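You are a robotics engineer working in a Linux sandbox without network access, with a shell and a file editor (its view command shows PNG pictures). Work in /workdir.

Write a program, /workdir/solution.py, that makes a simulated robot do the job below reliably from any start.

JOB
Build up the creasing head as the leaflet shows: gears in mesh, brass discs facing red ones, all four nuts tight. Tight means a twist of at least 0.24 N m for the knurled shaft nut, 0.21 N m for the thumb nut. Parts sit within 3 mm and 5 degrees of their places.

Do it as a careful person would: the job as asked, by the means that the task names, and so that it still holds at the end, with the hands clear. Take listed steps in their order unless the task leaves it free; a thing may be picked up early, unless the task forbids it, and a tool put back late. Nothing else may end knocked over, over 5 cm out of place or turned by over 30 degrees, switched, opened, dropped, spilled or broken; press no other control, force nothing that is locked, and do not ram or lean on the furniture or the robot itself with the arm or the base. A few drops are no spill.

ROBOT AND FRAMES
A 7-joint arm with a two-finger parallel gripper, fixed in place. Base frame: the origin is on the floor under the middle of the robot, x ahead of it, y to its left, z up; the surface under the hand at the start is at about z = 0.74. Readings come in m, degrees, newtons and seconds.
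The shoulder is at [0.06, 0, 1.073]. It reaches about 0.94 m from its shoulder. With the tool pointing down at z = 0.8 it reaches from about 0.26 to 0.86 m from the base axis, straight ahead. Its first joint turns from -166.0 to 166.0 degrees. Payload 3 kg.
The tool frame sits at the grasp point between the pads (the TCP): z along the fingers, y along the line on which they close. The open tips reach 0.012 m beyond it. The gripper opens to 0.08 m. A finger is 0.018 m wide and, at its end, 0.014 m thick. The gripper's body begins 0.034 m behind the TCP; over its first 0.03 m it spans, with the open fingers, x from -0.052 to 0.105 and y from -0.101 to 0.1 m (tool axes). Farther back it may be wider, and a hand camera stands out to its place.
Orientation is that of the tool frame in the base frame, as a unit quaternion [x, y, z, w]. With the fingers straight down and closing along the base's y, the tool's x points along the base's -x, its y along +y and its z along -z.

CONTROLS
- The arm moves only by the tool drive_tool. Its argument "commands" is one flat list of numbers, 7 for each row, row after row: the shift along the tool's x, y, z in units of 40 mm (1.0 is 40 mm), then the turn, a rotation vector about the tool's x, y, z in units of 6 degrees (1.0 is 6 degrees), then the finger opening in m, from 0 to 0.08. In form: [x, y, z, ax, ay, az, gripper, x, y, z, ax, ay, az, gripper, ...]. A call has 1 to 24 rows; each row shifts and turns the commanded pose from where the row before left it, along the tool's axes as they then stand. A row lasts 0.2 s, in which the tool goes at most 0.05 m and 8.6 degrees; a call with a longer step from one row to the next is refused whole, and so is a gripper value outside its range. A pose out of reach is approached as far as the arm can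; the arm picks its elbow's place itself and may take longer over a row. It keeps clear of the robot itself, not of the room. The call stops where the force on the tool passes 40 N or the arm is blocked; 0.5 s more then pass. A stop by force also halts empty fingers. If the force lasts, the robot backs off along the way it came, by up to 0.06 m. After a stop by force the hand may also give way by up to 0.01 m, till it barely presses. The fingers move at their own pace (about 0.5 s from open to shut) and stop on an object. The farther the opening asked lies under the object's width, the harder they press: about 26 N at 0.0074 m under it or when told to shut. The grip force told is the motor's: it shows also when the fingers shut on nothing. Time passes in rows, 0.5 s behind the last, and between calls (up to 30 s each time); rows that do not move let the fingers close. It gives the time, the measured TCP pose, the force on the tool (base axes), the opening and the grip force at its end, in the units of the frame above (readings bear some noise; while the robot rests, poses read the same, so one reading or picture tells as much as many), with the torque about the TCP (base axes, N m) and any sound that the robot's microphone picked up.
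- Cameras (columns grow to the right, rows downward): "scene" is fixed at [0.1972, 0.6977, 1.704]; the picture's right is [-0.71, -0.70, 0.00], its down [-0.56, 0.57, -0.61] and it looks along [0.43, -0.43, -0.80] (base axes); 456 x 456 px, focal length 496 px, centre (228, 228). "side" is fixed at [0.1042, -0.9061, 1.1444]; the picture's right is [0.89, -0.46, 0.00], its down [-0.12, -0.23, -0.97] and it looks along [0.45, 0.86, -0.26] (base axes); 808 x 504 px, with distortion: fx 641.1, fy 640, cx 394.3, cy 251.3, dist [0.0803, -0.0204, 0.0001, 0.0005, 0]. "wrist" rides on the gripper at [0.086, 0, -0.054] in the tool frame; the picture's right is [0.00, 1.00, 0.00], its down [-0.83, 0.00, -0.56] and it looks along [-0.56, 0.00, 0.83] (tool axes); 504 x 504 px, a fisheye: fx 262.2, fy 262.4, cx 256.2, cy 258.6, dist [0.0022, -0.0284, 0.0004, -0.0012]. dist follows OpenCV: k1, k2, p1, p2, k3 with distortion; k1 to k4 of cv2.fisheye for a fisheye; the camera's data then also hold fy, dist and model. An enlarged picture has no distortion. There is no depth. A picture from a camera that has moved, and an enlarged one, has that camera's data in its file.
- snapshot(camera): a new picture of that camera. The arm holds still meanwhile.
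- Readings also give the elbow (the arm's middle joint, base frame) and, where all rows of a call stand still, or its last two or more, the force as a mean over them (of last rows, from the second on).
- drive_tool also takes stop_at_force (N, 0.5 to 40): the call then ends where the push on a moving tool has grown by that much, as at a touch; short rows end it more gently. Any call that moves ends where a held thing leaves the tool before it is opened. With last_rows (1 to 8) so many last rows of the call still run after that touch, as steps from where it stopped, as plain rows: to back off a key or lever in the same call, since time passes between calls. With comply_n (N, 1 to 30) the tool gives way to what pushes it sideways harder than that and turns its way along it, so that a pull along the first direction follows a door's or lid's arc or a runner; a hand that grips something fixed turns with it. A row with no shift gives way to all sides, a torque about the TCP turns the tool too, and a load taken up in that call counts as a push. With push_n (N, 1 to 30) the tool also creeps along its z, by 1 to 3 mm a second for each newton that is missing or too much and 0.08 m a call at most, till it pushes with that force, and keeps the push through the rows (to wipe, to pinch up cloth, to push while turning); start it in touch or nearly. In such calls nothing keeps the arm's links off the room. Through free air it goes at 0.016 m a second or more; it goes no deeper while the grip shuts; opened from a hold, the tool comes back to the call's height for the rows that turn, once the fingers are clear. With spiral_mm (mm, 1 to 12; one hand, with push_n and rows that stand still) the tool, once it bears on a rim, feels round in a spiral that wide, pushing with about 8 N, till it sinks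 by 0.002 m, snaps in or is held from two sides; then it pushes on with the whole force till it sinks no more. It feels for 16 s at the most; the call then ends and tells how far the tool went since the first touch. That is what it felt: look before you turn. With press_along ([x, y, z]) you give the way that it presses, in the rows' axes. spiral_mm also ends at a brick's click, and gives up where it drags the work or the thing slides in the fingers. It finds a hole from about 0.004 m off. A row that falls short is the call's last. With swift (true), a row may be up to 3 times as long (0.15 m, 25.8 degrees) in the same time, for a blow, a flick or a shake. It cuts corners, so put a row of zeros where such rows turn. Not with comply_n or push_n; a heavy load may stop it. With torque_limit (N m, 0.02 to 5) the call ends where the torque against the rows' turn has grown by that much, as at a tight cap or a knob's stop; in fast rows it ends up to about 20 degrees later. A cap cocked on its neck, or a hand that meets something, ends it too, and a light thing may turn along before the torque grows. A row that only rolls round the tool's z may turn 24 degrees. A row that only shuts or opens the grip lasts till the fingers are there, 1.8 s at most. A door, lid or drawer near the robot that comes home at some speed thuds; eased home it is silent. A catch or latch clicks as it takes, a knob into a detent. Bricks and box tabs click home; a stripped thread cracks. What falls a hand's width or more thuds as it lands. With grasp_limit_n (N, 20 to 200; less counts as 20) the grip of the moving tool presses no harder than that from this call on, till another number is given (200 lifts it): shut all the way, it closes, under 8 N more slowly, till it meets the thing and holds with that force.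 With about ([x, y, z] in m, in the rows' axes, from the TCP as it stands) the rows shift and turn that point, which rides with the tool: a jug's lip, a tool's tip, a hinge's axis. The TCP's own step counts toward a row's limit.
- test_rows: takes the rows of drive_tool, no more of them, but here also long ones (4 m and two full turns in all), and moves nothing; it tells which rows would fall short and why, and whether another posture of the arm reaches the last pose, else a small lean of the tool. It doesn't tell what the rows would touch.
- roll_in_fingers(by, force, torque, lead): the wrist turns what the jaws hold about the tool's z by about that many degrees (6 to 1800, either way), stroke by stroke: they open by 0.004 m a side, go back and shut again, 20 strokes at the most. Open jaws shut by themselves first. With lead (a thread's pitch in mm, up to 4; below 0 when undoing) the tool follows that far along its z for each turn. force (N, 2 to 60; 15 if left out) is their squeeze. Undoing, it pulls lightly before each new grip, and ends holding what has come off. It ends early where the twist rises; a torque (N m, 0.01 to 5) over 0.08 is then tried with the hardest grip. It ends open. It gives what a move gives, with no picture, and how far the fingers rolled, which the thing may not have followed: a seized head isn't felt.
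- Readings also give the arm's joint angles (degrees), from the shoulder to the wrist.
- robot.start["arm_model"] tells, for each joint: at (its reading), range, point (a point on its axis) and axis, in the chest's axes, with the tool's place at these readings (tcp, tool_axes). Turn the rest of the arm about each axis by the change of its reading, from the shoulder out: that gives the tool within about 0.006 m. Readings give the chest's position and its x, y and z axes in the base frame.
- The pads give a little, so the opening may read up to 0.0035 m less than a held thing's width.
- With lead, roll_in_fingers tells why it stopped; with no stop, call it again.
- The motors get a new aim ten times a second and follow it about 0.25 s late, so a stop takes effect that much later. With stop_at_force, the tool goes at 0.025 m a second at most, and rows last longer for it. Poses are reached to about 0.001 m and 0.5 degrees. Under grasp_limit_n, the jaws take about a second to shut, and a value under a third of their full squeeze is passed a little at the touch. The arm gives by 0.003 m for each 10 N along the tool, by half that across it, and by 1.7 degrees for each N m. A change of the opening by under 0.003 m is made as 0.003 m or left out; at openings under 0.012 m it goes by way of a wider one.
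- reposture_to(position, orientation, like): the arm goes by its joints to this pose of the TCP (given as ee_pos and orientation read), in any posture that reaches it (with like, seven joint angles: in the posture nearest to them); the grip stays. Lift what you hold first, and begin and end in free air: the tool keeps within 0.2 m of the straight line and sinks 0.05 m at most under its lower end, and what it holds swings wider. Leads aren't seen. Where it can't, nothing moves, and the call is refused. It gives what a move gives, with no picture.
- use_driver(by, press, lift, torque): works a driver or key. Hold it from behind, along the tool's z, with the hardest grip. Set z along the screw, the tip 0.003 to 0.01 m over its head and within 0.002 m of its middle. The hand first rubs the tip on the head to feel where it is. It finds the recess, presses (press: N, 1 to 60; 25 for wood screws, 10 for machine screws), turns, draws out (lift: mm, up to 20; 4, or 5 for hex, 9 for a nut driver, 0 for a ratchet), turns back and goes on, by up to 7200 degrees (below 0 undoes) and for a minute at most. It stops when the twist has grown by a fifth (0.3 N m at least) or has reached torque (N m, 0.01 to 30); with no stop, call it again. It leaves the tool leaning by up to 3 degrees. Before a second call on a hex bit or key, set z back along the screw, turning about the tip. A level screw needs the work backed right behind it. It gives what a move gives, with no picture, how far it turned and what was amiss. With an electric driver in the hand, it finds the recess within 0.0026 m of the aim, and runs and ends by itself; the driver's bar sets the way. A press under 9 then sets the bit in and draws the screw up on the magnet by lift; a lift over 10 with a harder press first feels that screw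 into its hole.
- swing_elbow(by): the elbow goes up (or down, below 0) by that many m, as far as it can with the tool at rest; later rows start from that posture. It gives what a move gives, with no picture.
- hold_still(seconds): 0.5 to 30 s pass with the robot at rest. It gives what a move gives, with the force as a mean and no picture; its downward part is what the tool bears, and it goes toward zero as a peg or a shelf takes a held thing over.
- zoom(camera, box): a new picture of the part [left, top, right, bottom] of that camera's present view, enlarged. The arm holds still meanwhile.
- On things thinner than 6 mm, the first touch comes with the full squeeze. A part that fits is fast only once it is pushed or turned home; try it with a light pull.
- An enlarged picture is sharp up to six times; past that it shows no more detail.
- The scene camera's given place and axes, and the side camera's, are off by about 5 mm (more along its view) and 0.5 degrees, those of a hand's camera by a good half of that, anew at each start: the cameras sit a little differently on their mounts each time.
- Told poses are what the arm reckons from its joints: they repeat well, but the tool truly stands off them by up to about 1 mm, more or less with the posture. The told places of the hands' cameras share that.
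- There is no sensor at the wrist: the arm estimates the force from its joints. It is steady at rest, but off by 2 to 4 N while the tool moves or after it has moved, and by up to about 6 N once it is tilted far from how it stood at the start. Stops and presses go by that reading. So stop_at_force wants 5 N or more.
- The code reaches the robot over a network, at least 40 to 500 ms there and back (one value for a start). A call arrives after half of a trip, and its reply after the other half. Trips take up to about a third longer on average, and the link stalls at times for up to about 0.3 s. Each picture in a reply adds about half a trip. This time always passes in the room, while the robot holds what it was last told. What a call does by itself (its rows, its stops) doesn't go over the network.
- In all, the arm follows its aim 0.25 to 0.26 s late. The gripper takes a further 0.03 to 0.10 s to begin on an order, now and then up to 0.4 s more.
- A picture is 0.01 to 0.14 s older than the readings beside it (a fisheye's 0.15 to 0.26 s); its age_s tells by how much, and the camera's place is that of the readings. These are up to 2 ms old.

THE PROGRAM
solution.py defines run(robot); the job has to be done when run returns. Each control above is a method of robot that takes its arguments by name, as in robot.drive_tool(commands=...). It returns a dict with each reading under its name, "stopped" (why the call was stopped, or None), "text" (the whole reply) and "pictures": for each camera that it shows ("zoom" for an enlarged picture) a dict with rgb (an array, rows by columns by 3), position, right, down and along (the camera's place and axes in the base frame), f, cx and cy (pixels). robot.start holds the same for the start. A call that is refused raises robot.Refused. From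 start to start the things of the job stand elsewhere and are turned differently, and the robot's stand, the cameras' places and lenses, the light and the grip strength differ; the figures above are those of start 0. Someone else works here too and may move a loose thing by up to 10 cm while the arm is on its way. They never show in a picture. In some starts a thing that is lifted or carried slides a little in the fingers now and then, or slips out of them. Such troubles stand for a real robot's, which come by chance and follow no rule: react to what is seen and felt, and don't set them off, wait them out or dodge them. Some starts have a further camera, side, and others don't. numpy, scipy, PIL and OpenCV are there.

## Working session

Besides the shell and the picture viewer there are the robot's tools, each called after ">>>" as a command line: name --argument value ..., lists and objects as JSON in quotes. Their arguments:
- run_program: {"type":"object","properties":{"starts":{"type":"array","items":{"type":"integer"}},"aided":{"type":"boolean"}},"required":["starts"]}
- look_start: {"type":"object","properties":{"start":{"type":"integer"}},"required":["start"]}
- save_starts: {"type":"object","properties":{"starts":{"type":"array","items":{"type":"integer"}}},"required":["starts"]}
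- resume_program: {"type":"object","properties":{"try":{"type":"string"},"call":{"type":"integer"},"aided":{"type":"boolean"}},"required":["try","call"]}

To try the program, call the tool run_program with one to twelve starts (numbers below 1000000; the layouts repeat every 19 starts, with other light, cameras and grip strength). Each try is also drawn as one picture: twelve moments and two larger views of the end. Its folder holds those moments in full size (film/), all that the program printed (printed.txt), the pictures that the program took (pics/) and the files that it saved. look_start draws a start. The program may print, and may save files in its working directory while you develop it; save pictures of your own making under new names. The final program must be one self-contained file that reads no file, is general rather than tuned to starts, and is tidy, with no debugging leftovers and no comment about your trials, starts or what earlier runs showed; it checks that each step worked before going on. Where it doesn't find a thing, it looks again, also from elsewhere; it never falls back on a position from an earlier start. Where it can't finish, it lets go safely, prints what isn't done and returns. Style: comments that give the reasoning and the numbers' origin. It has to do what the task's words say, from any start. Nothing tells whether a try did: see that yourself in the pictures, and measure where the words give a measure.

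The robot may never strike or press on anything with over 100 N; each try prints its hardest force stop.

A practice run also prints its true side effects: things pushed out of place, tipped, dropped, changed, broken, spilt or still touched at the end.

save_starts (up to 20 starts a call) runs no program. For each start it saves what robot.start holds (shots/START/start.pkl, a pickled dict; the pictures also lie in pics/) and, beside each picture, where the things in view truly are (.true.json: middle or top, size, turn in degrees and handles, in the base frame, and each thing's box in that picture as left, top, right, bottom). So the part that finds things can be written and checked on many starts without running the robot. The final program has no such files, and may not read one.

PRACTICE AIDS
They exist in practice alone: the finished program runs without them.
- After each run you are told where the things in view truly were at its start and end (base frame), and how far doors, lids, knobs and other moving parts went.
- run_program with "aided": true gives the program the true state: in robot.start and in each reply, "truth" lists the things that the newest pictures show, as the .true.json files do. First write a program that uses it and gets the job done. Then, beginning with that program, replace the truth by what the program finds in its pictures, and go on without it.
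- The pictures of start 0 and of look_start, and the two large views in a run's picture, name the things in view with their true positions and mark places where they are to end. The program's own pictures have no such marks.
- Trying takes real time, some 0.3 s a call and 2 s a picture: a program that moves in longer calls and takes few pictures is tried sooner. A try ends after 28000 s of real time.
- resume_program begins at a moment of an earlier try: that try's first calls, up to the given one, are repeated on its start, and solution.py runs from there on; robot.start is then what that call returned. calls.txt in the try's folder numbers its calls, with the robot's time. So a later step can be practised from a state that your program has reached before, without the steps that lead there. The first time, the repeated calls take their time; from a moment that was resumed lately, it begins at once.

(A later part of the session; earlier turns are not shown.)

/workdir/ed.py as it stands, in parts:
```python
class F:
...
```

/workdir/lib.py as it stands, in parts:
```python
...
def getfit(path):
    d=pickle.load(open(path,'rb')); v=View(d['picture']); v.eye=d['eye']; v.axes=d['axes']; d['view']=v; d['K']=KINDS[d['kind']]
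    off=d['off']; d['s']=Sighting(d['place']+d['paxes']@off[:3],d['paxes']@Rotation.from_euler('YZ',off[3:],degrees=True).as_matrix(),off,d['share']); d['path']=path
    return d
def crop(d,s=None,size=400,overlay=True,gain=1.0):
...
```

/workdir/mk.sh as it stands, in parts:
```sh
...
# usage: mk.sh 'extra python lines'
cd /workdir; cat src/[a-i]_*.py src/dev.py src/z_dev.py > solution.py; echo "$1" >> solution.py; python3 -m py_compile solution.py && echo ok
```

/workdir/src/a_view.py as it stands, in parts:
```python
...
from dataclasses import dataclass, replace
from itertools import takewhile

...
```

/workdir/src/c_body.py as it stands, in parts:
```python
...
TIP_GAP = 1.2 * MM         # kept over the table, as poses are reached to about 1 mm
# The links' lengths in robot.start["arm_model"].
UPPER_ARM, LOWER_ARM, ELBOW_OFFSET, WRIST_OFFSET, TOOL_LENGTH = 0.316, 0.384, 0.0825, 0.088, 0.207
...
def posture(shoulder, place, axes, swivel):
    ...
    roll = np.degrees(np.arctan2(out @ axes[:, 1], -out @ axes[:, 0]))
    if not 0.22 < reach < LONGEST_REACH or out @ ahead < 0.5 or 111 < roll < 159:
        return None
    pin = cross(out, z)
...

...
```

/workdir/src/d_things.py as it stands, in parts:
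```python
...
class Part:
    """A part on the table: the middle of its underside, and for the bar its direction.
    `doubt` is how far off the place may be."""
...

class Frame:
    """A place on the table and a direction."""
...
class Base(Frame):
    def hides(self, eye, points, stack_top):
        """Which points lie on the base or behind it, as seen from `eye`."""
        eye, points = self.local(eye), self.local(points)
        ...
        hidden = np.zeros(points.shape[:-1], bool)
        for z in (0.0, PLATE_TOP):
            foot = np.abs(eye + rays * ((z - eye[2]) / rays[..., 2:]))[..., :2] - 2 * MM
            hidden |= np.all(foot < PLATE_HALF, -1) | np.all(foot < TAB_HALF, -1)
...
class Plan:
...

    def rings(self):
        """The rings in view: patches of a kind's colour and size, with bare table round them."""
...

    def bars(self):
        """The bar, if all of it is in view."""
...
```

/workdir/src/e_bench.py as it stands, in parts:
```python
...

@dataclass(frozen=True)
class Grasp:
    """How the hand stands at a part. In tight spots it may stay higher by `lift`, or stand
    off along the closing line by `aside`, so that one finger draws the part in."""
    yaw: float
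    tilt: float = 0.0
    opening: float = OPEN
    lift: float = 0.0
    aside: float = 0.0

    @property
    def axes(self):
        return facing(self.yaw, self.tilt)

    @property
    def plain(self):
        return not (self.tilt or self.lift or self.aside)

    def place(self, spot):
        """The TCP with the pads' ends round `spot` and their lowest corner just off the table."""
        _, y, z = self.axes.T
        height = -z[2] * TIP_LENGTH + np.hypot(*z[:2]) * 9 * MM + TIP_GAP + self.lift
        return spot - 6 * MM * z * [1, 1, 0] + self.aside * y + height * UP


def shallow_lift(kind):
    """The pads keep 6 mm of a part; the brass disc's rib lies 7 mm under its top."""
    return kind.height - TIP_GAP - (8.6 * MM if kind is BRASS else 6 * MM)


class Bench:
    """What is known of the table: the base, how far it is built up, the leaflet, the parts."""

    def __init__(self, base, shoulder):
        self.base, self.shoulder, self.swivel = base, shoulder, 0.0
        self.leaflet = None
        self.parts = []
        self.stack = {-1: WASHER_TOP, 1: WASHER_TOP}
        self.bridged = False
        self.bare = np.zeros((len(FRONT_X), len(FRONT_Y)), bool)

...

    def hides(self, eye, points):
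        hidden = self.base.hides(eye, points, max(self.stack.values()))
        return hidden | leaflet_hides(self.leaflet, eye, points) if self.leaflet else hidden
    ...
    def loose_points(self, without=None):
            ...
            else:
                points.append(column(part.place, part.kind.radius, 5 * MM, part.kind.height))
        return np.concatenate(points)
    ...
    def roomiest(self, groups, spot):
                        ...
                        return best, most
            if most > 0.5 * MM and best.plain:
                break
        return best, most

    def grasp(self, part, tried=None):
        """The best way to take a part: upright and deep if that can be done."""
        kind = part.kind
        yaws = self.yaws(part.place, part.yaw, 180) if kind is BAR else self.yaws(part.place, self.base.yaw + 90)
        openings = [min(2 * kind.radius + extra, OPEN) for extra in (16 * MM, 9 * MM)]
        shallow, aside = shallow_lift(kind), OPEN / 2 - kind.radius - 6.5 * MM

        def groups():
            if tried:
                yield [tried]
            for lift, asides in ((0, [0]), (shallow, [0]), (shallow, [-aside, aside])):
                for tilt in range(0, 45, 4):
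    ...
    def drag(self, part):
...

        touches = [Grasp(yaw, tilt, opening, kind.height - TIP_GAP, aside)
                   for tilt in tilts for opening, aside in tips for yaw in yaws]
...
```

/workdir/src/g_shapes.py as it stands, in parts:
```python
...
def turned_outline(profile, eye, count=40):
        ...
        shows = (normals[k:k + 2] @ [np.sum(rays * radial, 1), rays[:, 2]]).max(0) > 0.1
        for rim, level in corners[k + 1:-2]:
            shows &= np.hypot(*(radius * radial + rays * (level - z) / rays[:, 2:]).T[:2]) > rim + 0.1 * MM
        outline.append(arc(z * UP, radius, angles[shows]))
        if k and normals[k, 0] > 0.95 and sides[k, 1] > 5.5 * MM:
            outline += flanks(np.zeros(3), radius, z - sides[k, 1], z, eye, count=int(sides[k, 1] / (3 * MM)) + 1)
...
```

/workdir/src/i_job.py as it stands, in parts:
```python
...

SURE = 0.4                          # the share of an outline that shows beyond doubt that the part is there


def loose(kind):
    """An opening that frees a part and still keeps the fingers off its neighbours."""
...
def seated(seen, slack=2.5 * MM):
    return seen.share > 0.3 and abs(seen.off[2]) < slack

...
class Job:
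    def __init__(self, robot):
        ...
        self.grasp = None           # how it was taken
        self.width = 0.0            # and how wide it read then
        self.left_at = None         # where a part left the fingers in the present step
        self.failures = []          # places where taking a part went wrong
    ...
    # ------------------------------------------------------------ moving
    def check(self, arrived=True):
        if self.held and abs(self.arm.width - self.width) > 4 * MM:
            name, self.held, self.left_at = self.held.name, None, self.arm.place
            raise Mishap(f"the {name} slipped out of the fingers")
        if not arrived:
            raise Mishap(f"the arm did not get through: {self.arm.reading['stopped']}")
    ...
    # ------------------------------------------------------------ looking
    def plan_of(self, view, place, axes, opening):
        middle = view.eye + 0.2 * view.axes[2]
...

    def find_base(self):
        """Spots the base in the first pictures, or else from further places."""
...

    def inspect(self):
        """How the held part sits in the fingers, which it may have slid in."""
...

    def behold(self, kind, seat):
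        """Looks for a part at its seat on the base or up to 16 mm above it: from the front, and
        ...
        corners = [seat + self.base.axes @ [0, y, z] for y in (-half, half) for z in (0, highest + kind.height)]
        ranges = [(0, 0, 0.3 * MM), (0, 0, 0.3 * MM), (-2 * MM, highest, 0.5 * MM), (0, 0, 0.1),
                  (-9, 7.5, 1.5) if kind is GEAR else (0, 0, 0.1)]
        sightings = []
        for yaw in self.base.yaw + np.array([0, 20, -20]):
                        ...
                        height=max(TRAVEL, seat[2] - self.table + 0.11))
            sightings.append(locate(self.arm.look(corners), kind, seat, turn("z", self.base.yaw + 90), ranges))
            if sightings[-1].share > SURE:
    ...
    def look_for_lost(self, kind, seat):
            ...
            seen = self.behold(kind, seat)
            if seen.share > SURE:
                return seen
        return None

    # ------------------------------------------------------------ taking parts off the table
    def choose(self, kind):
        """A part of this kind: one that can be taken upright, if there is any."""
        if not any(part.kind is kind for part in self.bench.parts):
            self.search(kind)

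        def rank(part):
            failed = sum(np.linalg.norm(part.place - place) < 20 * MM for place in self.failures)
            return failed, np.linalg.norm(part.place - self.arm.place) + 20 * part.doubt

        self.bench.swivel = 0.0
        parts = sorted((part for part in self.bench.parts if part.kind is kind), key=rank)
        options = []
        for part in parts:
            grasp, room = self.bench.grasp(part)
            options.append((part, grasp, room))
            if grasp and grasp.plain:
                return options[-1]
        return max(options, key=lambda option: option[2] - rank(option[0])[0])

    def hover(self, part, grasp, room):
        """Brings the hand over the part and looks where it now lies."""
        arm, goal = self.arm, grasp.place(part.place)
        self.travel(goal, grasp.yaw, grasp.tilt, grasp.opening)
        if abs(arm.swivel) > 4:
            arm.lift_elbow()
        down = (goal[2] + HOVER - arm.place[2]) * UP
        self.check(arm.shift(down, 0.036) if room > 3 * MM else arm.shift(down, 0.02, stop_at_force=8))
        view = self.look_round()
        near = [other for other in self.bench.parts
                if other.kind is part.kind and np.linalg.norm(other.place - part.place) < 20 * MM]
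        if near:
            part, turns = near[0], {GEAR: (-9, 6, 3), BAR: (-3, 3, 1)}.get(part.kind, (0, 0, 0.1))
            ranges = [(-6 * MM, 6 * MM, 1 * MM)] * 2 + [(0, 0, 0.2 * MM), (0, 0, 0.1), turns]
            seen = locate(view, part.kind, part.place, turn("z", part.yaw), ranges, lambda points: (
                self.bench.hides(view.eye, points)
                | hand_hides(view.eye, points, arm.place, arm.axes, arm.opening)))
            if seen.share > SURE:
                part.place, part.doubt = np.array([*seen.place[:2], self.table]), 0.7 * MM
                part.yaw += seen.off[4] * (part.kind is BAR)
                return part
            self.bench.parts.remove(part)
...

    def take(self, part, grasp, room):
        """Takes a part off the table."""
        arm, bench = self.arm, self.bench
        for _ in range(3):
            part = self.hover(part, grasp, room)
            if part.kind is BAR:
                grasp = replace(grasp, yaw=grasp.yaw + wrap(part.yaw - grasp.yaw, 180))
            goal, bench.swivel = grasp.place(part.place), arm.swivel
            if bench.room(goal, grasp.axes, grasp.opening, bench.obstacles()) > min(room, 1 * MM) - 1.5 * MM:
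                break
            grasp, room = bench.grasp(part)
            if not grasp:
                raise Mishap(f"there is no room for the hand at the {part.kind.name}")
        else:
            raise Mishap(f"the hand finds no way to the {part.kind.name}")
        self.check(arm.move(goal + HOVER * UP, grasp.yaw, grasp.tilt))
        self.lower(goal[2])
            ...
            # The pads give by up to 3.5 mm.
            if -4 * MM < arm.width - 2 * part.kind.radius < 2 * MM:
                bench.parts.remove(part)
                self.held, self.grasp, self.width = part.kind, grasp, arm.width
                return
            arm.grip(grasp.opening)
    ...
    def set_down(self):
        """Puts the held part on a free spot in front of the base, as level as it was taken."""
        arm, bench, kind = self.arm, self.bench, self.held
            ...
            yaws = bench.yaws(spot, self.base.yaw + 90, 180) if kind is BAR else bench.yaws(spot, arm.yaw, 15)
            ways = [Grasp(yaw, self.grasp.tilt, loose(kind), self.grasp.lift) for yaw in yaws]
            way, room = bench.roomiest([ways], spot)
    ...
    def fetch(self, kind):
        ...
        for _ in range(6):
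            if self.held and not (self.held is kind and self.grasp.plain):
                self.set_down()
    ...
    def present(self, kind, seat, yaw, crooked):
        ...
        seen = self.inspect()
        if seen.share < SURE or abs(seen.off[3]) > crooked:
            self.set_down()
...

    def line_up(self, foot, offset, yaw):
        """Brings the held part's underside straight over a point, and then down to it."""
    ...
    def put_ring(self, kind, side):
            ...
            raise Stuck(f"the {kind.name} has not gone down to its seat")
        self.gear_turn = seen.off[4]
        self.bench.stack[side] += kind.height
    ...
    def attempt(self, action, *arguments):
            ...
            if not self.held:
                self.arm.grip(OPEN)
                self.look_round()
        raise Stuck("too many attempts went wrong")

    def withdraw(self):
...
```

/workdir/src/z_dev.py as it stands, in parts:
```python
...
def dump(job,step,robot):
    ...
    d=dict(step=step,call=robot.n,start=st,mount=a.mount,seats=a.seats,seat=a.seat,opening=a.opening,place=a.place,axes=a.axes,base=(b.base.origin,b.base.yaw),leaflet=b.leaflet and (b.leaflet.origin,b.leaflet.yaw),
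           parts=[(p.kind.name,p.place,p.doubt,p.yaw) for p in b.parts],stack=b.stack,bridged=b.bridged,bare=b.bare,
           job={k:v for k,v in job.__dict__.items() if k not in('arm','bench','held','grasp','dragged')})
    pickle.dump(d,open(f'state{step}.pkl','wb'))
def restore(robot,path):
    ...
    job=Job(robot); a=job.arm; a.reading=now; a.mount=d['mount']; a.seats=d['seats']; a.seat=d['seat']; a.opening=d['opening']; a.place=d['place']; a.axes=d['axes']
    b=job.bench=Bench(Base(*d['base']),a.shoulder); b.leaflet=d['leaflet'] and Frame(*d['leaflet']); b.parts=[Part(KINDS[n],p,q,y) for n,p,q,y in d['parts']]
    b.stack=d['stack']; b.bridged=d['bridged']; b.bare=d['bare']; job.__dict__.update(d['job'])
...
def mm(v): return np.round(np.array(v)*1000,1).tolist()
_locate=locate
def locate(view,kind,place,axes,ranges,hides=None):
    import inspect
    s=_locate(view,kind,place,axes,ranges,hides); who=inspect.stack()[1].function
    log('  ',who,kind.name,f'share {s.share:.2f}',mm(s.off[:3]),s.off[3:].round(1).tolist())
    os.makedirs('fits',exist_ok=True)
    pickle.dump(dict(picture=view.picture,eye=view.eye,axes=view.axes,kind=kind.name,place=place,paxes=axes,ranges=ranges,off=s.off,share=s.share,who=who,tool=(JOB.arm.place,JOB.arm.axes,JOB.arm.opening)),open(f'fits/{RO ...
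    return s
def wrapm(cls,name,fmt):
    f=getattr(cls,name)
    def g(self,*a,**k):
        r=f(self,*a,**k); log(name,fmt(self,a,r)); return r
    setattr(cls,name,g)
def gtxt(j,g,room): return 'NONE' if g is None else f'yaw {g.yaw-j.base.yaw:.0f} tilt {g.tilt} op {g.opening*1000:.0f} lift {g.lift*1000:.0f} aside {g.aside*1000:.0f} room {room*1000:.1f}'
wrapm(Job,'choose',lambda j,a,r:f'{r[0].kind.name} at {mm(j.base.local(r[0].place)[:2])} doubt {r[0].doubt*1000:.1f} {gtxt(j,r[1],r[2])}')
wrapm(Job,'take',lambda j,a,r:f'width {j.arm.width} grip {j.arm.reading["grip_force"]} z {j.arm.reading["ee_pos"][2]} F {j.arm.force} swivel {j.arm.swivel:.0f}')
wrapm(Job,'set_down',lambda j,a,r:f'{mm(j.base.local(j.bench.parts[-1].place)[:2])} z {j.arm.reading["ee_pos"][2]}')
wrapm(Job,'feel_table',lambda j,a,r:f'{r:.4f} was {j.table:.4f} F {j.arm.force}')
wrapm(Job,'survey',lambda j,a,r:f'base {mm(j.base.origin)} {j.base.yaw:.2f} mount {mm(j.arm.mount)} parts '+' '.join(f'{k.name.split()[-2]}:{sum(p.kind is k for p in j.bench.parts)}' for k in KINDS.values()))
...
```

View /workdir/v/a.png

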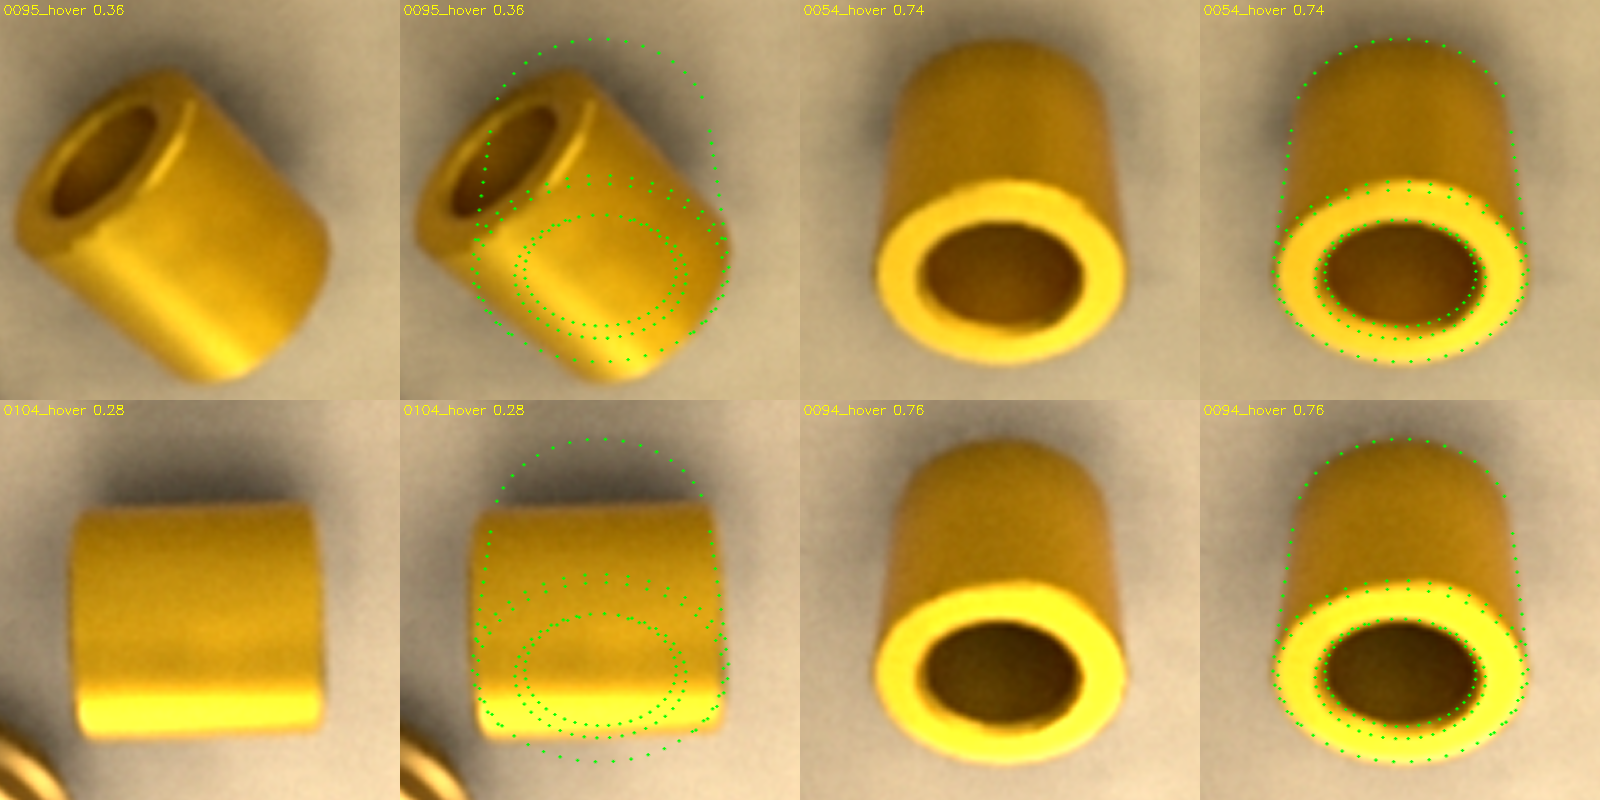

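```bash
cd /workdir && cat > slips.py <<'EOF'
from lib import *
import re
for d in sorted(sum([glob.glob(f'runs/{a}*') for a in sys.argv[1:]],[])):
    if not os.path.exists(d+'/trace.pkl') or not os.path.exists(d+'/log.txt'): continue
    T={n:(name,kw,rec) for n,name,kw,rec,last in pickle.load(open(d+'/trace.pkl','rb'))}
    L=open(d+'/log.txt').read().splitlines()
    for i,l in enumerate(L):
        if 'slipped' in l:
            n=int(re.match(r'\[(\d+)',l)[1]); r=T[n][2]; q=T[n-1][2]
            before=[x for x in L[:i] if 'choose' in x][-1]; after=[x for x in L[i:] if 'choose' in x][:1]
            g=lambda x: re.search(r'at (\[.*?\]).*yaw (\S+)',x).groups()
            print(d[5:],l.split('the ')[1][:18],'z',q.get('ee_pos',[0,0,0])[2],'->',r['ee_pos'][2],'dt',round(r['clock']-q.get('clock',0),1),(r['stopped'] or '')[:60],{k:v for k,v in r.items() if 'sound' in k or 'heard' in k},g(before),[g(x)[0] for x in after])
EOF
python3 slips.py 01 02; grep "^31 " runs/025_start7/trace.txt
```

```text
018_start0 brass disc slipped z 0.7537 -> 0.9061 dt 1.5 stopped in row 5: the held thing left the tool; the commande {} ('[-144.5, -87.8]', '90') ['[-144.5, -87.8]']
024_start10 brass disc slipped z 0.7525 -> 0.9254 dt 1.8 stopped in row 5: the held thing left the tool; the commande {} ('[-278.8, 266.4]', '90') ['[-261.4, 275.6]']
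024_start7 drive gear slipped z 0.7523 -> 0.8681 dt 1.2 stopped in row 4: the held thing left the tool; the commande {} ('[-145.0, 320.0]', '90') ['[-159.3, 328.4]']
024_start7 short blue spacer  z 0.7539 -> 0.9788 dt 1.8 stopped in row 6: the held thing left the tool; the commande {'heard': 'thud'} ('[36.1, -176.8]', '135') ['[32.3, -176.5]']
025_start10 long yellow spacer z 0.7529 -> 0.8875 dt 1.6 stopped in row 4: the held thing left the tool; the commande {} ('[-145.0, 125.0]', '90') ['[-109.5, 135.5]']
025_start26 medium green space z 0.9784 -> 0.9782 dt 2.0 stopped in row 7: the held thing left the tool; the commande {'heard': 'thud'} ('[-235.3, -228.5]', '90') ['[-143.2, 6.0]']
025_start29 long yellow spacer z 0.7531 -> 0.9252 dt 1.5 stopped in row 5: the held thing left the tool; the commande {} ('[-145.0, 110.0]', '90') ['[-153.5, 106.1]']
025_start7 long yellow spacer z 0.7528 -> 0.9537 dt 1.9 stopped in row 6: the held thing left the tool; the commande {'heard': 'thud'} ('[83.2, 291.3]', '90') ['[95.1, 299.7]']
025_start7 long yellow spacer z 0.7524 -> 0.888 dt 1.4 stopped in row 4: the held thing left the tool; the commande {} ('[-160.0, 95.0]', '90') ['[-144.0, 86.1]']
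31 [102] drive_tool {'commands': 6} 66.0 [0.7454, 0.3412, 0.9537] [-0.706, 0.708, -0.001, -0.001] [-0.5, -0.6, -0.2] [0.27, -0.01, 0.0] 0.0 18.3 [35.5, 48.9, -14.7, 63.1, 11.7, 69.4, -68.4] stopped in row 6: the held thing left the tool; the commanded pose is now the measured one {'heard': 'thud', 'stopped in row 6': 'the held thing left the tool; the commanded pose is now the measured one'}
```

```bash
cd /workdir && python3 - <<'EOF'
import pickle
st=pickle.load(open('runs/024_start7/state2.pkl','rb'))['start']
print(st['arm_model']['range'])
from ed import F
with F('g_shapes.py') as f:
    f.sub('''        for rim, level in corners[k + 1:-2]:
            shows &= np.hypot(*(radius * radial + rays * (level - z) / rays[:, 2:]).T[:2]) > rim + 0.1 * MM
''','''        for rim, level in corners[k + 1:-2]:
            if eye[2] > level:
                shows &= np.hypot(*(radius * radial + rays * (level - z) / rays[:, 2:]).T[:2]) > rim + 0.1 * MM
''')
    f.between('@dataclass\nclass Sighting:',None,'''@dataclass
class Sighting:
    """A part's pose as fitted, its shift (m) and its turns about x, y and z (degrees) from the
    expected one, and the share of its outline that was found."""
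    place: np.ndarray
    axes: np.ndarray
    shift: np.ndarray
    turns: np.ndarray
    share: float


FIXED = (0, 0, 0.1)
ANY_TOOTH = (-9, 7.5, 1.5)
SURE = 0.4      # fits to a part that is there find over half of its outline, others under a quarter


def locate(view, kind, place, axes, shifts, turns, hides=None, frame=None):
    """Looks for a part near the pose (place, axes). `shifts` (mm, along the axes or those of
    `frame`) and `turns` each give three times from, to and step. All of these poses are tried,
    then the best is fitted, with the step as its leeway."""
    frame = axes if frame is None else frame

    def poses(off):
        return place + off[..., :3] @ frame.T, axes @ Rotation.from_euler("XYZ", off[..., 3:], degrees=True).as_matrix()

    def model(off):
        origin, turned = poses(off)
        return [(view, [(origin + points @ turned.T, tangents @ turned.T, outward @ turned.T, None)])]

    def samples(off):
        origin, turned = poses(off)
        outline = outline_of(kind, (view.eye - origin) @ turned)
        local = [np.concatenate([edge[k] for edge in outline]) for k in range(3)]
        world = origin + local[0] @ turned.T
        shown = view.holds(view.project(world), 3)
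        if hides:
            shown &= ~hides(world)
        return [values[shown] for values in local]

    ranges = np.vstack([np.array(shifts) * MM, turns])
    nothing = Sighting(place, axes, np.zeros(3), np.zeros(3), 0.0)
    points, tangents, outward = samples(np.zeros(6))
    if len(points) < 20:
        return nothing
    scale = view.focal[0] * MM / np.linalg.norm(place - view.eye)
    tries = np.stack(np.meshgrid(*[np.arange(low, high + step / 2, step) for low, high, step in ranges]), -1)
    tries = tries.reshape(-1, 6)
    normals = in_picture(view, model(np.zeros(6))[0][1])[1]
    origins, turned = poses(tries)
    off = tries[np.argmax(edge_scores(view, origins[:, None] + points @ turned.swapaxes(1, 2), normals, 0.4 * scale))]
    for reaches in ((1.2, 0.8), (0.6, 0.4, 0.3)):
        points, tangents, outward = samples(off)
        if len(points) < 20:
            return nothing
        off, (hits,) = fit_outlines(model, off, ranges[:, 2], np.maximum(scale * np.array(reaches), 1.5))
    return Sighting(*poses(off), off[:3], off[3:], hits.mean())


def locate_fallen(view, kind, middle, table, hides):
    """Looks along the line of sight to `middle` for a ring that has been dropped: it may be level,
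    lean, or lie on its side, on the table or on something as high as the base's plate.
    Gives the part and the share of its outline that was found."""
    ray = unit(middle - view.eye)
    right = unit(np.cross(ray, view.axes[1]))
    frame, sightings = np.stack([right, np.cross(ray, right), ray], 1), []
    shifts = [(-7.5, 7.5, 1.25)] * 2 + [(0, 0, 4)]
    turns = [(-6, 6, 6)] * 2 + [(-9, 4.5, 4.5) if kind is GEAR else FIXED]
    for lean, yaws in ((0, [0]), (18, range(0, 360, 60)), (36, range(0, 360, 30)), (90, range(0, 180, 18))):
        rest = kind.height / 2 * np.cos(np.radians(lean)) + kind.radius * np.sin(np.radians(lean))
        for yaw, floor in product(yaws, (0,) if lean == 36 else (0, PLATE_TOP)):
            axes = turn("z", yaw) @ turn("y", lean)
            axes = axes * [1, -1, -1] if axes[:, 2] @ ray > 0 else axes
            centre = view.eye + ray * (table + floor + rest - view.eye[2]) / ray[2]
            sightings.append(locate(view, kind, centre - kind.height / 2 * axes[:, 2], axes, shifts, turns, hides, frame))
    seen = max(sightings, key=lambda seen: seen.share)
    centre, axis = seen.place + kind.height / 2 * seen.axes[:, 2], seen.axes[:, 2] * np.sign(seen.axes[2, 2])
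    lean = np.degrees(np.arccos(axis[2]))
    part = Part(kind, centre, 1.5 * MM, np.degrees(np.arctan2(axis[1], axis[0])), lean if lean > 8 else 0.0)
    foot = centre[2] - part.height / 2
    part.place[2] = foot if foot > table + 4 * MM else table
    return part, seen.share
''')
with F('a_view.py') as f:
    f.sub("from itertools import takewhile","from itertools import product, takewhile")
with F('d_things.py') as f:
    f.between('    """A part on the table: the middle','class Frame:','''    """A loose part: the middle of its underside, and how far off that may be. `yaw` is the bar's
    direction, or the way in which a fallen ring's axis leans by `lean` degrees."""
    kind: Kind
    place: np.ndarray
    doubt: float
    yaw: float = 0.0
    lean: float = 0.0

    @property
    def height(self):
        return max(self.kind.height, 2 * self.kind.radius * np.sin(np.radians(self.lean)))


''')
    f.sub('''    def hides(self, eye, points, stack_top):
        """Which points lie on the base or behind it, as seen from `eye`."""''','''    def hides(self, eye, points, stack_top, plate):
        """Which points are behind the uprights as seen from `eye`, or in line with the plate."""''')
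    f.sub("        for z in (0.0, PLATE_TOP):\n","        for z in (0.0, PLATE_TOP) if plate else ():\n")
    f.between('    def rings(self):','    def bars(self):','''    def patches(self, kind):
        """How like the kind each cell is, and the cells where a patch of about its size stands out."""
        like = likeness(kind.colour, self.tints)
        inner, share = self.mean(like, annulus(kind.bore, 0.9 * kind.radius, self.STEP))
        outer, _ = self.mean(like, annulus(kind.radius + 2 * MM, kind.radius + 8 * MM, self.STEP))
        rough = cv2.GaussianBlur((inner - outer) * np.clip(share / 0.7, 0, 1), (0, 0), 0.8)
        cells = np.argwhere((rough == cv2.dilate(rough, np.ones((15, 15)))) & (rough > 0.35))
        return like, sorted(map(tuple, cells), key=lambda cell: -rough[cell])

    def rings(self):
        """The rings in view: patches of a kind's colour and outline, with bare table round them."""
        found = []
        for kind in RINGS:
            like, cells = self.patches(kind)
            for cell in cells:
                score, place = self.match(kind, like, cell)
                if score > 0.6:
                    found.append(Part(kind, place, self.doubt(place, score)))
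        return distinct(found)

''')
with F('c_body.py') as f:
    f.sub('''    if not 0.22 < reach < LONGEST_REACH or out @ ahead < 0.5 or 111 < roll < 159:
''','''    # Joint 6 bends back by 35 degrees at the most.
    if not 0.22 < reach < LONGEST_REACH or out @ ahead < 0.5 or 111 < roll < 159 or out @ forearm < -0.45:
''')
with F('e_bench.py') as f:
    f.sub('''    off along the closing line by `aside`, so that one finger draws the part in."""''','''    off along the closing line by `aside`, so that one finger draws the part in. A fallen ring
    is stood up by tilting the hand on by `swing`."""''')
    f.sub("    aside: float = 0.0\n","    aside: float = 0.0\n    swing: float = 0.0\n")
    f.sub("return not (self.tilt or self.lift or self.aside)","return not (self.tilt or self.lift or self.aside or self.swing)")
    f.sub('''    def hides(self, eye, points):
        hidden = self.base.hides(eye, points, max(self.stack.values()))''','''    def hides(self, eye, points, plate):
        hidden = self.base.hides(eye, points, max(self.stack.values()), plate)''')
    f.sub("column(part.place, part.kind.radius, 5 * MM, part.kind.height)","column(part.place, part.kind.radius, 5 * MM, part.height)")
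    f.sub("kind.height - TIP_GAP, aside)","part.height - TIP_GAP, aside)")
    f.sub('''        def groups():
            if tried:
                yield [tried]
''','''        def groups():
            if part.lean:
                yield from ([grasp] for grasp in self.righting(part, openings[0]))
''')
    f.sub("    def grasp(self, part, tried=None):","    def grasp(self, part):")
    f.sub('''            if most > 0.5 * MM and best.plain:
''','''            if most > 0.5 * MM and (best.plain or best.swing):
''')
    f.sub('''    def grasp(self, part):''','''    def righting(self, part, opening):
        """Grasps across a fallen ring from which tilting the hand stands it up, the least tilted
        first. The hand clears the table from -24 to 44 degrees, and a ring that is let go
        leaning by under 27 drops on its face: even the tallest topples only from 45 on."""
        grasps = []
        for yaw, tilt in product(self.yaws(part.place, part.yaw, 180), sorted(range(-24, 45, 4), key=abs)):
            level = wrap(tilt - part.lean * np.cos(np.radians(yaw - part.yaw)) - 10, 180) + 10
            end = np.clip(level, -24, 44)
            if abs(level - end) < 27:
                grasps.append(Grasp(yaw, tilt, opening, swing=end - tilt))
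        return sorted(grasps, key=lambda grasp: abs(grasp.tilt) + abs(grasp.tilt + grasp.swing) - 2 * abs(grasp.swing))

    def grasp(self, part):''')
    f.sub('''        yaws = self.yaws(part.place, part.yaw, 180) if kind is BAR else self.yaws(part.place, self.base.yaw + 90)
''','''        if kind is BAR or part.lean > 45:
            yaws = self.yaws(part.place, part.yaw, 180 if kind is BAR else 90)
        else:
            yaws = self.yaws(part.place, self.base.yaw + 90)
''')
with F('i_job.py') as f:
    f.between("SURE = 0.4 ","def loose(","")
    f.sub("abs(seen.off[2]) < slack","abs(seen.shift[2]) < slack")
    f.sub('''        self.width = 0.0            # and how wide it read then
''','''        self.upright = False        # whether it is square in the fingers
        self.width = 0.0            # and how wide it read then
        self.dropped = None         # a kind of part that has slipped out and is not yet found
''')
    f.between("    def check(","        if not arrived:",'''    def check(self, arrived=True):
        if self.held and self.arm.width < min(self.width / 2, 10 * MM):
            self.dropped, self.held, self.left_at = self.held, None, self.arm.place
            raise Mishap(f"the {self.dropped.name} slipped out of the fingers")
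''')
    f.between("    def plan_of(","    def find_base(",'''    def cover(self, view, place, axes, opening, plate=True):
        """What hides things in a picture from the hand at that pose, as a test for points."""
        return lambda points: (self.bench.hides(view.eye, points, plate)
                               | hand_hides(view.eye, points, place, axes, opening))

    def plan_of(self, view, *hand):
        middle = view.eye + 0.2 * view.axes[2]
        return Plan(view, [*middle[:2], self.table], 0.45, self.cover(view, *hand))

    def look_round(self):
        view = self.arm.look()
        self.bench.take_in(self.plan_of(view, *self.arm.hand))
        return view

''')
    f.between("    def inspect(","    def behold(",'''    def find_dropped(self):
        """Looks from four sides for a part that has slipped out, till one of its kind turns up
        where none lay before. It need not be upright, nor on the bare table."""
        arm, bench, kind, near = self.arm, self.bench, self.dropped, self.left_at
        known, self.dropped = [part.place for part in bench.parts if part.kind is kind], None
        spot = arm.shoulder + unit(near - arm.shoulder) * min(np.linalg.norm(near - arm.shoulder), 0.72)
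        for turned in (0, 175, 90, -85):
            self.travel(spot, arm.bearing(spot) + turned, opening=OPEN, height=0.26)
            view = self.look_round()
            if any(part.kind is kind and all(np.linalg.norm(part.place - place) > 20 * MM for place in known)
                   for part in bench.parts):
                return
            plan = self.plan_of(view, *arm.hand, False)
            middles = [plan.grid[cell] for cell in plan.patches(kind)[1] if kind is not BAR]
            middles = [middle for middle in middles if np.hypot(*(middle - near)[:2]) < 0.25
                       and all(np.linalg.norm(middle - part.place) > 25 * MM for part in bench.parts)]
            for middle in middles[:2]:
                close = arm.look(column(middle, kind.radius + 15 * MM, 0, 1 * MM))
                part, share = locate_fallen(close, kind, middle, self.table, self.cover(close, *arm.hand, False))
                if share > 0.5:
                    bench.parts.append(part)
                    return

    def inspect(self):
        """How the held part sits in the fingers, which it may have slid in."""
        arm, kind = self.arm, self.held
        view = arm.look([arm.place + 40 * MM * way for way in (*arm.axes.T[:2], *-arm.axes.T[:2])])
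        return locate(view, kind, arm.place + DEPTH * arm.axes[:, 2], arm.axes * [-1, 1, -1],
                      [(-10, 10, 1), (0, 0, 1), (-10, 3, 1)], [FIXED, (-24, 24, 6), (-9, 6, 3) if kind is GEAR else FIXED])

''')
    f.sub('''        ranges = [(0, 0, 0.3 * MM), (0, 0, 0.3 * MM), (-2 * MM, highest, 0.5 * MM), (0, 0, 0.1),
                  (-9, 7.5, 1.5) if kind is GEAR else (0, 0, 0.1)]
''','''        shifts = [(0, 0, 0.3), (0, 0, 0.3), (-2, highest / MM, 0.5)]
        turns = [FIXED, FIXED, ANY_TOOTH if kind is GEAR else FIXED]
''')
    f.sub('turn("z", self.base.yaw + 90), ranges))','turn("z", self.base.yaw + 90), shifts, turns))')
    f.sub('''            if seen.share > SURE:
                return seen
''','''            if seen.share > SURE:
                self.dropped = None
                return seen
''')
    f.between('    def choose(','    def take(','''    def choose(self, kind):
        """A part of this kind: one that has fallen on the base or another part, as it may be in
        the way; else the nearest that can be taken upright; else the one with most room."""
        if self.dropped:
            self.find_dropped()
        if not any(part.kind is kind for part in self.bench.parts):
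            self.search(kind)

        def failed(part):
            return sum(np.linalg.norm(part.place - place) < 20 * MM for place in self.failures)

        def rank(part):
            return failed(part), not self.fallen(part), np.linalg.norm(part.place - self.arm.place) + 20 * part.doubt

        self.bench.swivel = 0.0
        options = []
        for part in sorted((part for part in self.bench.parts if part.kind is kind), key=rank):
            grasp, room = self.bench.grasp(part)
            options.append((part, grasp, room))
            if grasp and (grasp.plain or self.fallen(part)):
                return options[-1]
        return max(options, key=lambda option: option[2] - failed(option[0]))

    def fallen(self, part):
        return part.lean > 0 or part.place[2] > self.table + 2 * MM

    def hover(self, part, grasp, room):
        """Brings the hand over the part, and looks where and how it now lies."""
        arm, bench, kind, goal = self.arm, self.bench, part.kind, grasp.place(part.place)
        self.travel(goal, grasp.yaw, grasp.tilt, grasp.opening)
        if abs(arm.swivel) > 4:
            arm.lift_elbow()
        down = (goal[2] + HOVER - arm.place[2]) * UP
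        self.check(arm.shift(down, 0.036) if room > 3 * MM else arm.shift(down, 0.02, stop_at_force=8))
        view = self.look_round()
        self.failures.append(part.place)
        near = [other for other in bench.parts if other.kind is kind and np.linalg.norm(other.place - part.place) < 20 * MM]
        if not near:
            raise Mishap(f"the {kind.name} is no longer where it was seen")
        rough = part if self.fallen(part) else near[0]
        bench.parts = [other for other in bench.parts if other not in near]
        seen = locate(view, kind, np.array([*rough.place[:2], self.table]), turn("z", rough.yaw),
                      [(-6, 6, 1), (-6, 6, 1), (0, 0, 0.2)],
                      [FIXED, FIXED, {GEAR: (-9, 6, 3), BAR: (-3, 3, 1)}.get(kind, FIXED)], self.cover(view, *arm.hand))
        part, share = Part(kind, np.array([*seen.place[:2], self.table]), 0.7 * MM, rough.yaw + seen.turns[2]), seen.share
        if share < 0.55 and kind is not BAR:
            middle = rough.place + rough.height / 2 * UP
            other, better = locate_fallen(view, kind, middle, self.table, self.cover(view, *arm.hand, False))
            if better > max(share + 0.1, 0.5):
                part, share = other, better
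        if share < SURE:
            raise Mishap(f"the {kind.name} cannot be made out from close by")
        self.failures.pop()
        bench.parts.append(part)
        return part

''')
    f.between('    def take(','        else:\n            raise Mishap(f"the hand finds no way','''    def take(self, part, grasp, room):
        """Takes a part up. The way to do so is planned anew till the look from close by bears it out."""
        arm, bench = self.arm, self.bench
        for _ in range(4):
            planned, part = part, self.hover(part, grasp, room)
            turned = wrap(part.yaw - planned.yaw, 180) if part.kind is BAR or part.lean else 0.0
            grasp = replace(grasp, yaw=grasp.yaw + turned)
            goal, bench.swivel = grasp.place(part.place), arm.swivel
            if (abs(part.lean - planned.lean) < 8 and abs(turned) < 15
                    and bench.room(goal, grasp.axes, grasp.opening, bench.obstacles()) > min(room, 1 * MM) - 1.5 * MM):
                break
            grasp, room = bench.grasp(part)
            if not grasp:
                raise Mishap(f"there is no room for the hand at the {part.kind.name}")
''')
    f.sub('''            if -4 * MM < arm.width - 2 * part.kind.radius < 2 * MM:
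                bench.parts.remove(part)
                self.held, self.grasp, self.width = part.kind, grasp, arm.width
''','''            if -4 * MM < arm.width - 2 * part.kind.radius < 2 * MM or part.lean and arm.width > 8 * MM:
                bench.parts.remove(part)
                self.held, self.grasp, self.width = part.kind, grasp, arm.width
                self.upright = grasp.plain and not self.fallen(part)
''')
    f.sub("ways = [Grasp(yaw, self.grasp.tilt, loose(kind), self.grasp.lift) for yaw in yaws]","ways = [Grasp(yaw, self.grasp.tilt + self.grasp.swing, loose(kind), self.grasp.lift) for yaw in yaws]")
    f.sub('"""Puts the held part on a free spot in front of the base, as level as it was taken."""','"""Puts the held part on a free spot in front of the base, level or as it lay."""')
    f.sub("not (self.held is kind and self.grasp.plain)","not (self.held is kind and self.upright)")
    f.between("        if seen.share < SURE or abs(seen.off[3])","    def line_up(",'''        (ahead, _, higher), (_, tilted, turned) = seen.shift, seen.turns
        if seen.share < SURE or abs(tilted) > crooked:
            self.upright = False
            raise Mishap(f"the {kind.name} has slid in the fingers")
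        return np.array([-ahead - kind.height / 2 * np.sin(np.radians(tilted)), 0, DEPTH - higher]), turned

''')
    f.sub("self.gear_turn = seen.off[4]","self.gear_turn = seen.turns[2]")
    f.sub('''                self.arm.grip(OPEN)
                self.look_round()
''','''                self.arm.grip(OPEN)
                if not self.dropped:
                    self.look_round()
''')
with F('f_arm.py') as f:
    f.sub('''    @property
    def width(self):''','''    @property
    def hand(self):
        return self.place, self.axes, self.opening

    @property
    def width(self):''')
with F('z_dev.py') as f:
    f.between("_locate=locate","def wrapm(",'''_locate=locate
def locate(view,kind,place,axes,shifts,turns,hides=None,frame=None):
    import inspect
    s=_locate(view,kind,place,axes,shifts,turns,hides,frame); who=inspect.stack()[1].function
    if frame is None:
        log('  ',who,kind.name,f'share {s.share:.2f}',mm(s.shift),s.turns[1:].round(1).tolist())
        keep(who,view,kind,s.place,s.axes,s.share,dict(guess=place,gaxes=axes))
    return s
def keep(who,view,kind,place,axes,share,more):
    os.makedirs('fits',exist_ok=True)
    pickle.dump(dict(picture=view.picture,eye=view.eye,axes=view.axes,kind=kind.name,place=place,paxes=axes,share=share,who=who,tool=JOB.arm.hand,table=JOB.table,**more),open(f'fits/{ROBOT.n:04d}_{who}.pkl','wb'))
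_fallen=locate_fallen
def locate_fallen(view,kind,middle,table,hides):
    t=time.time(); p,share=_fallen(view,kind,middle,table,hides); A=turn('z',p.yaw)@turn('y',p.lean); c=p.place+p.height/2*UP
    if A[:,2]@(c-view.eye)>0: A=A*[1,-1,-1]
    log('  FALLEN',kind.name,f'share {share:.2f}',mm(JOB.base.local(p.place)),f'yaw {p.yaw-JOB.base.yaw:.0f} lean {p.lean:.0f} {time.time()-t:.0f}s')
    keep('zfallen',view,kind,c-kind.height/2*A[:,2],A,share,dict(middle=middle))
    return p,share
''')
    f.sub("aside {g.aside*1000:.0f} room","aside {g.aside*1000:.0f} swing {g.swing:.0f} room")
    f.sub("parts=[(p.kind.name,p.place,p.doubt,p.yaw) for","parts=[(p.kind.name,p.place,p.doubt,p.yaw,p.lean) for")
    f.sub("[Part(KINDS[n],p,q,y) for n,p,q,y in d['parts']]","[Part(KINDS[n],*r) for n,*r in d['parts']]")
    f.sub("'grasp','dragged')","'grasp','dragged','dropped')")
    f.sub("wrapm(Job,'search'","wrapm(Job,'find_dropped',lambda j,a,r:'')\nwrapm(Job,'search'")
s=open('lib.py').read()
s=s.replace("""    off=d['off']; d['s']=Sighting(d['place']+d['paxes']@off[:3],d['paxes']@Rotation.from_euler('YZ',off[3:],degrees=True).as_matrix(),off,d['share']); d['path']=path
""","""    if 'off' in d:
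        off=d['off']; d['guess']=d['place']; d['place'],d['paxes']=d['place']+d['paxes']@off[:3],d['paxes']@Rotation.from_euler('YZ',off[3:],degrees=True).as_matrix()
    d['s']=Sighting(d['place'],d['paxes'],None,None,d['share']); d['path']=path
""").replace("[Part(KINDS[n],p,q,y) for n,p,q,y in d['parts']]","[Part(KINDS[n],*r) for n,*r in d['parts']]")
open('lib.py','w').write(s)
EOF
./mk.sh ''
cat > /tmp/t.py <<'EOF'
import sys; sys.path.insert(0,'/workdir')
from lib import *
ims=[]
for run,n in (('025_start7',95),('025_start7',107),('025_start10',104),('025_start10',94)):
    d=getfit(glob.glob(f'runs/{run}/fits/{n:04d}_*')[0]); v=d['view']; k=d['K']; t=time.time()
    p,share=locate_fallen(v,k,d['guess']+k.height/2*UP,d['guess'][2],lambda P:hand_hides(v.eye,P,*d['tool']))
    print(run,n,round(share,2),(p.place*1000).round(1),round(p.yaw),round(p.lean),f'{time.time()-t:.0f}s')
    A=turn('z',p.yaw)@turn('y',p.lean); c=p.place+p.height/2*UP
    if A[:,2]@(c-v.eye)>0: A=A*[1,-1,-1]
    ims.append(crop(d,Sighting(c-k.height/2*A[:,2],A,None,None,share)))
mont(ims,'v/a.png',4)
EOF
python3 /tmp/t.py
```

```text
[[-164.0, 164.0], [-99.0, 99.0], [-164.0, 164.0], [6.0, 174.0], [-164.0, 164.0], [-33.0, 179.0], [-209.0, 119.0]]
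ok
025_start7 95 0.8 [517.  135.7 738.8] 128 90 4s
025_start7 107 0.8 [517.5 135.7 738.8] 128 90 4s
025_start10 104 0.57 [600.4  35.6 739.1] 2 82 4s
025_start10 94 0.76 [564.8  25.5 739.1] 147 0 4s
```

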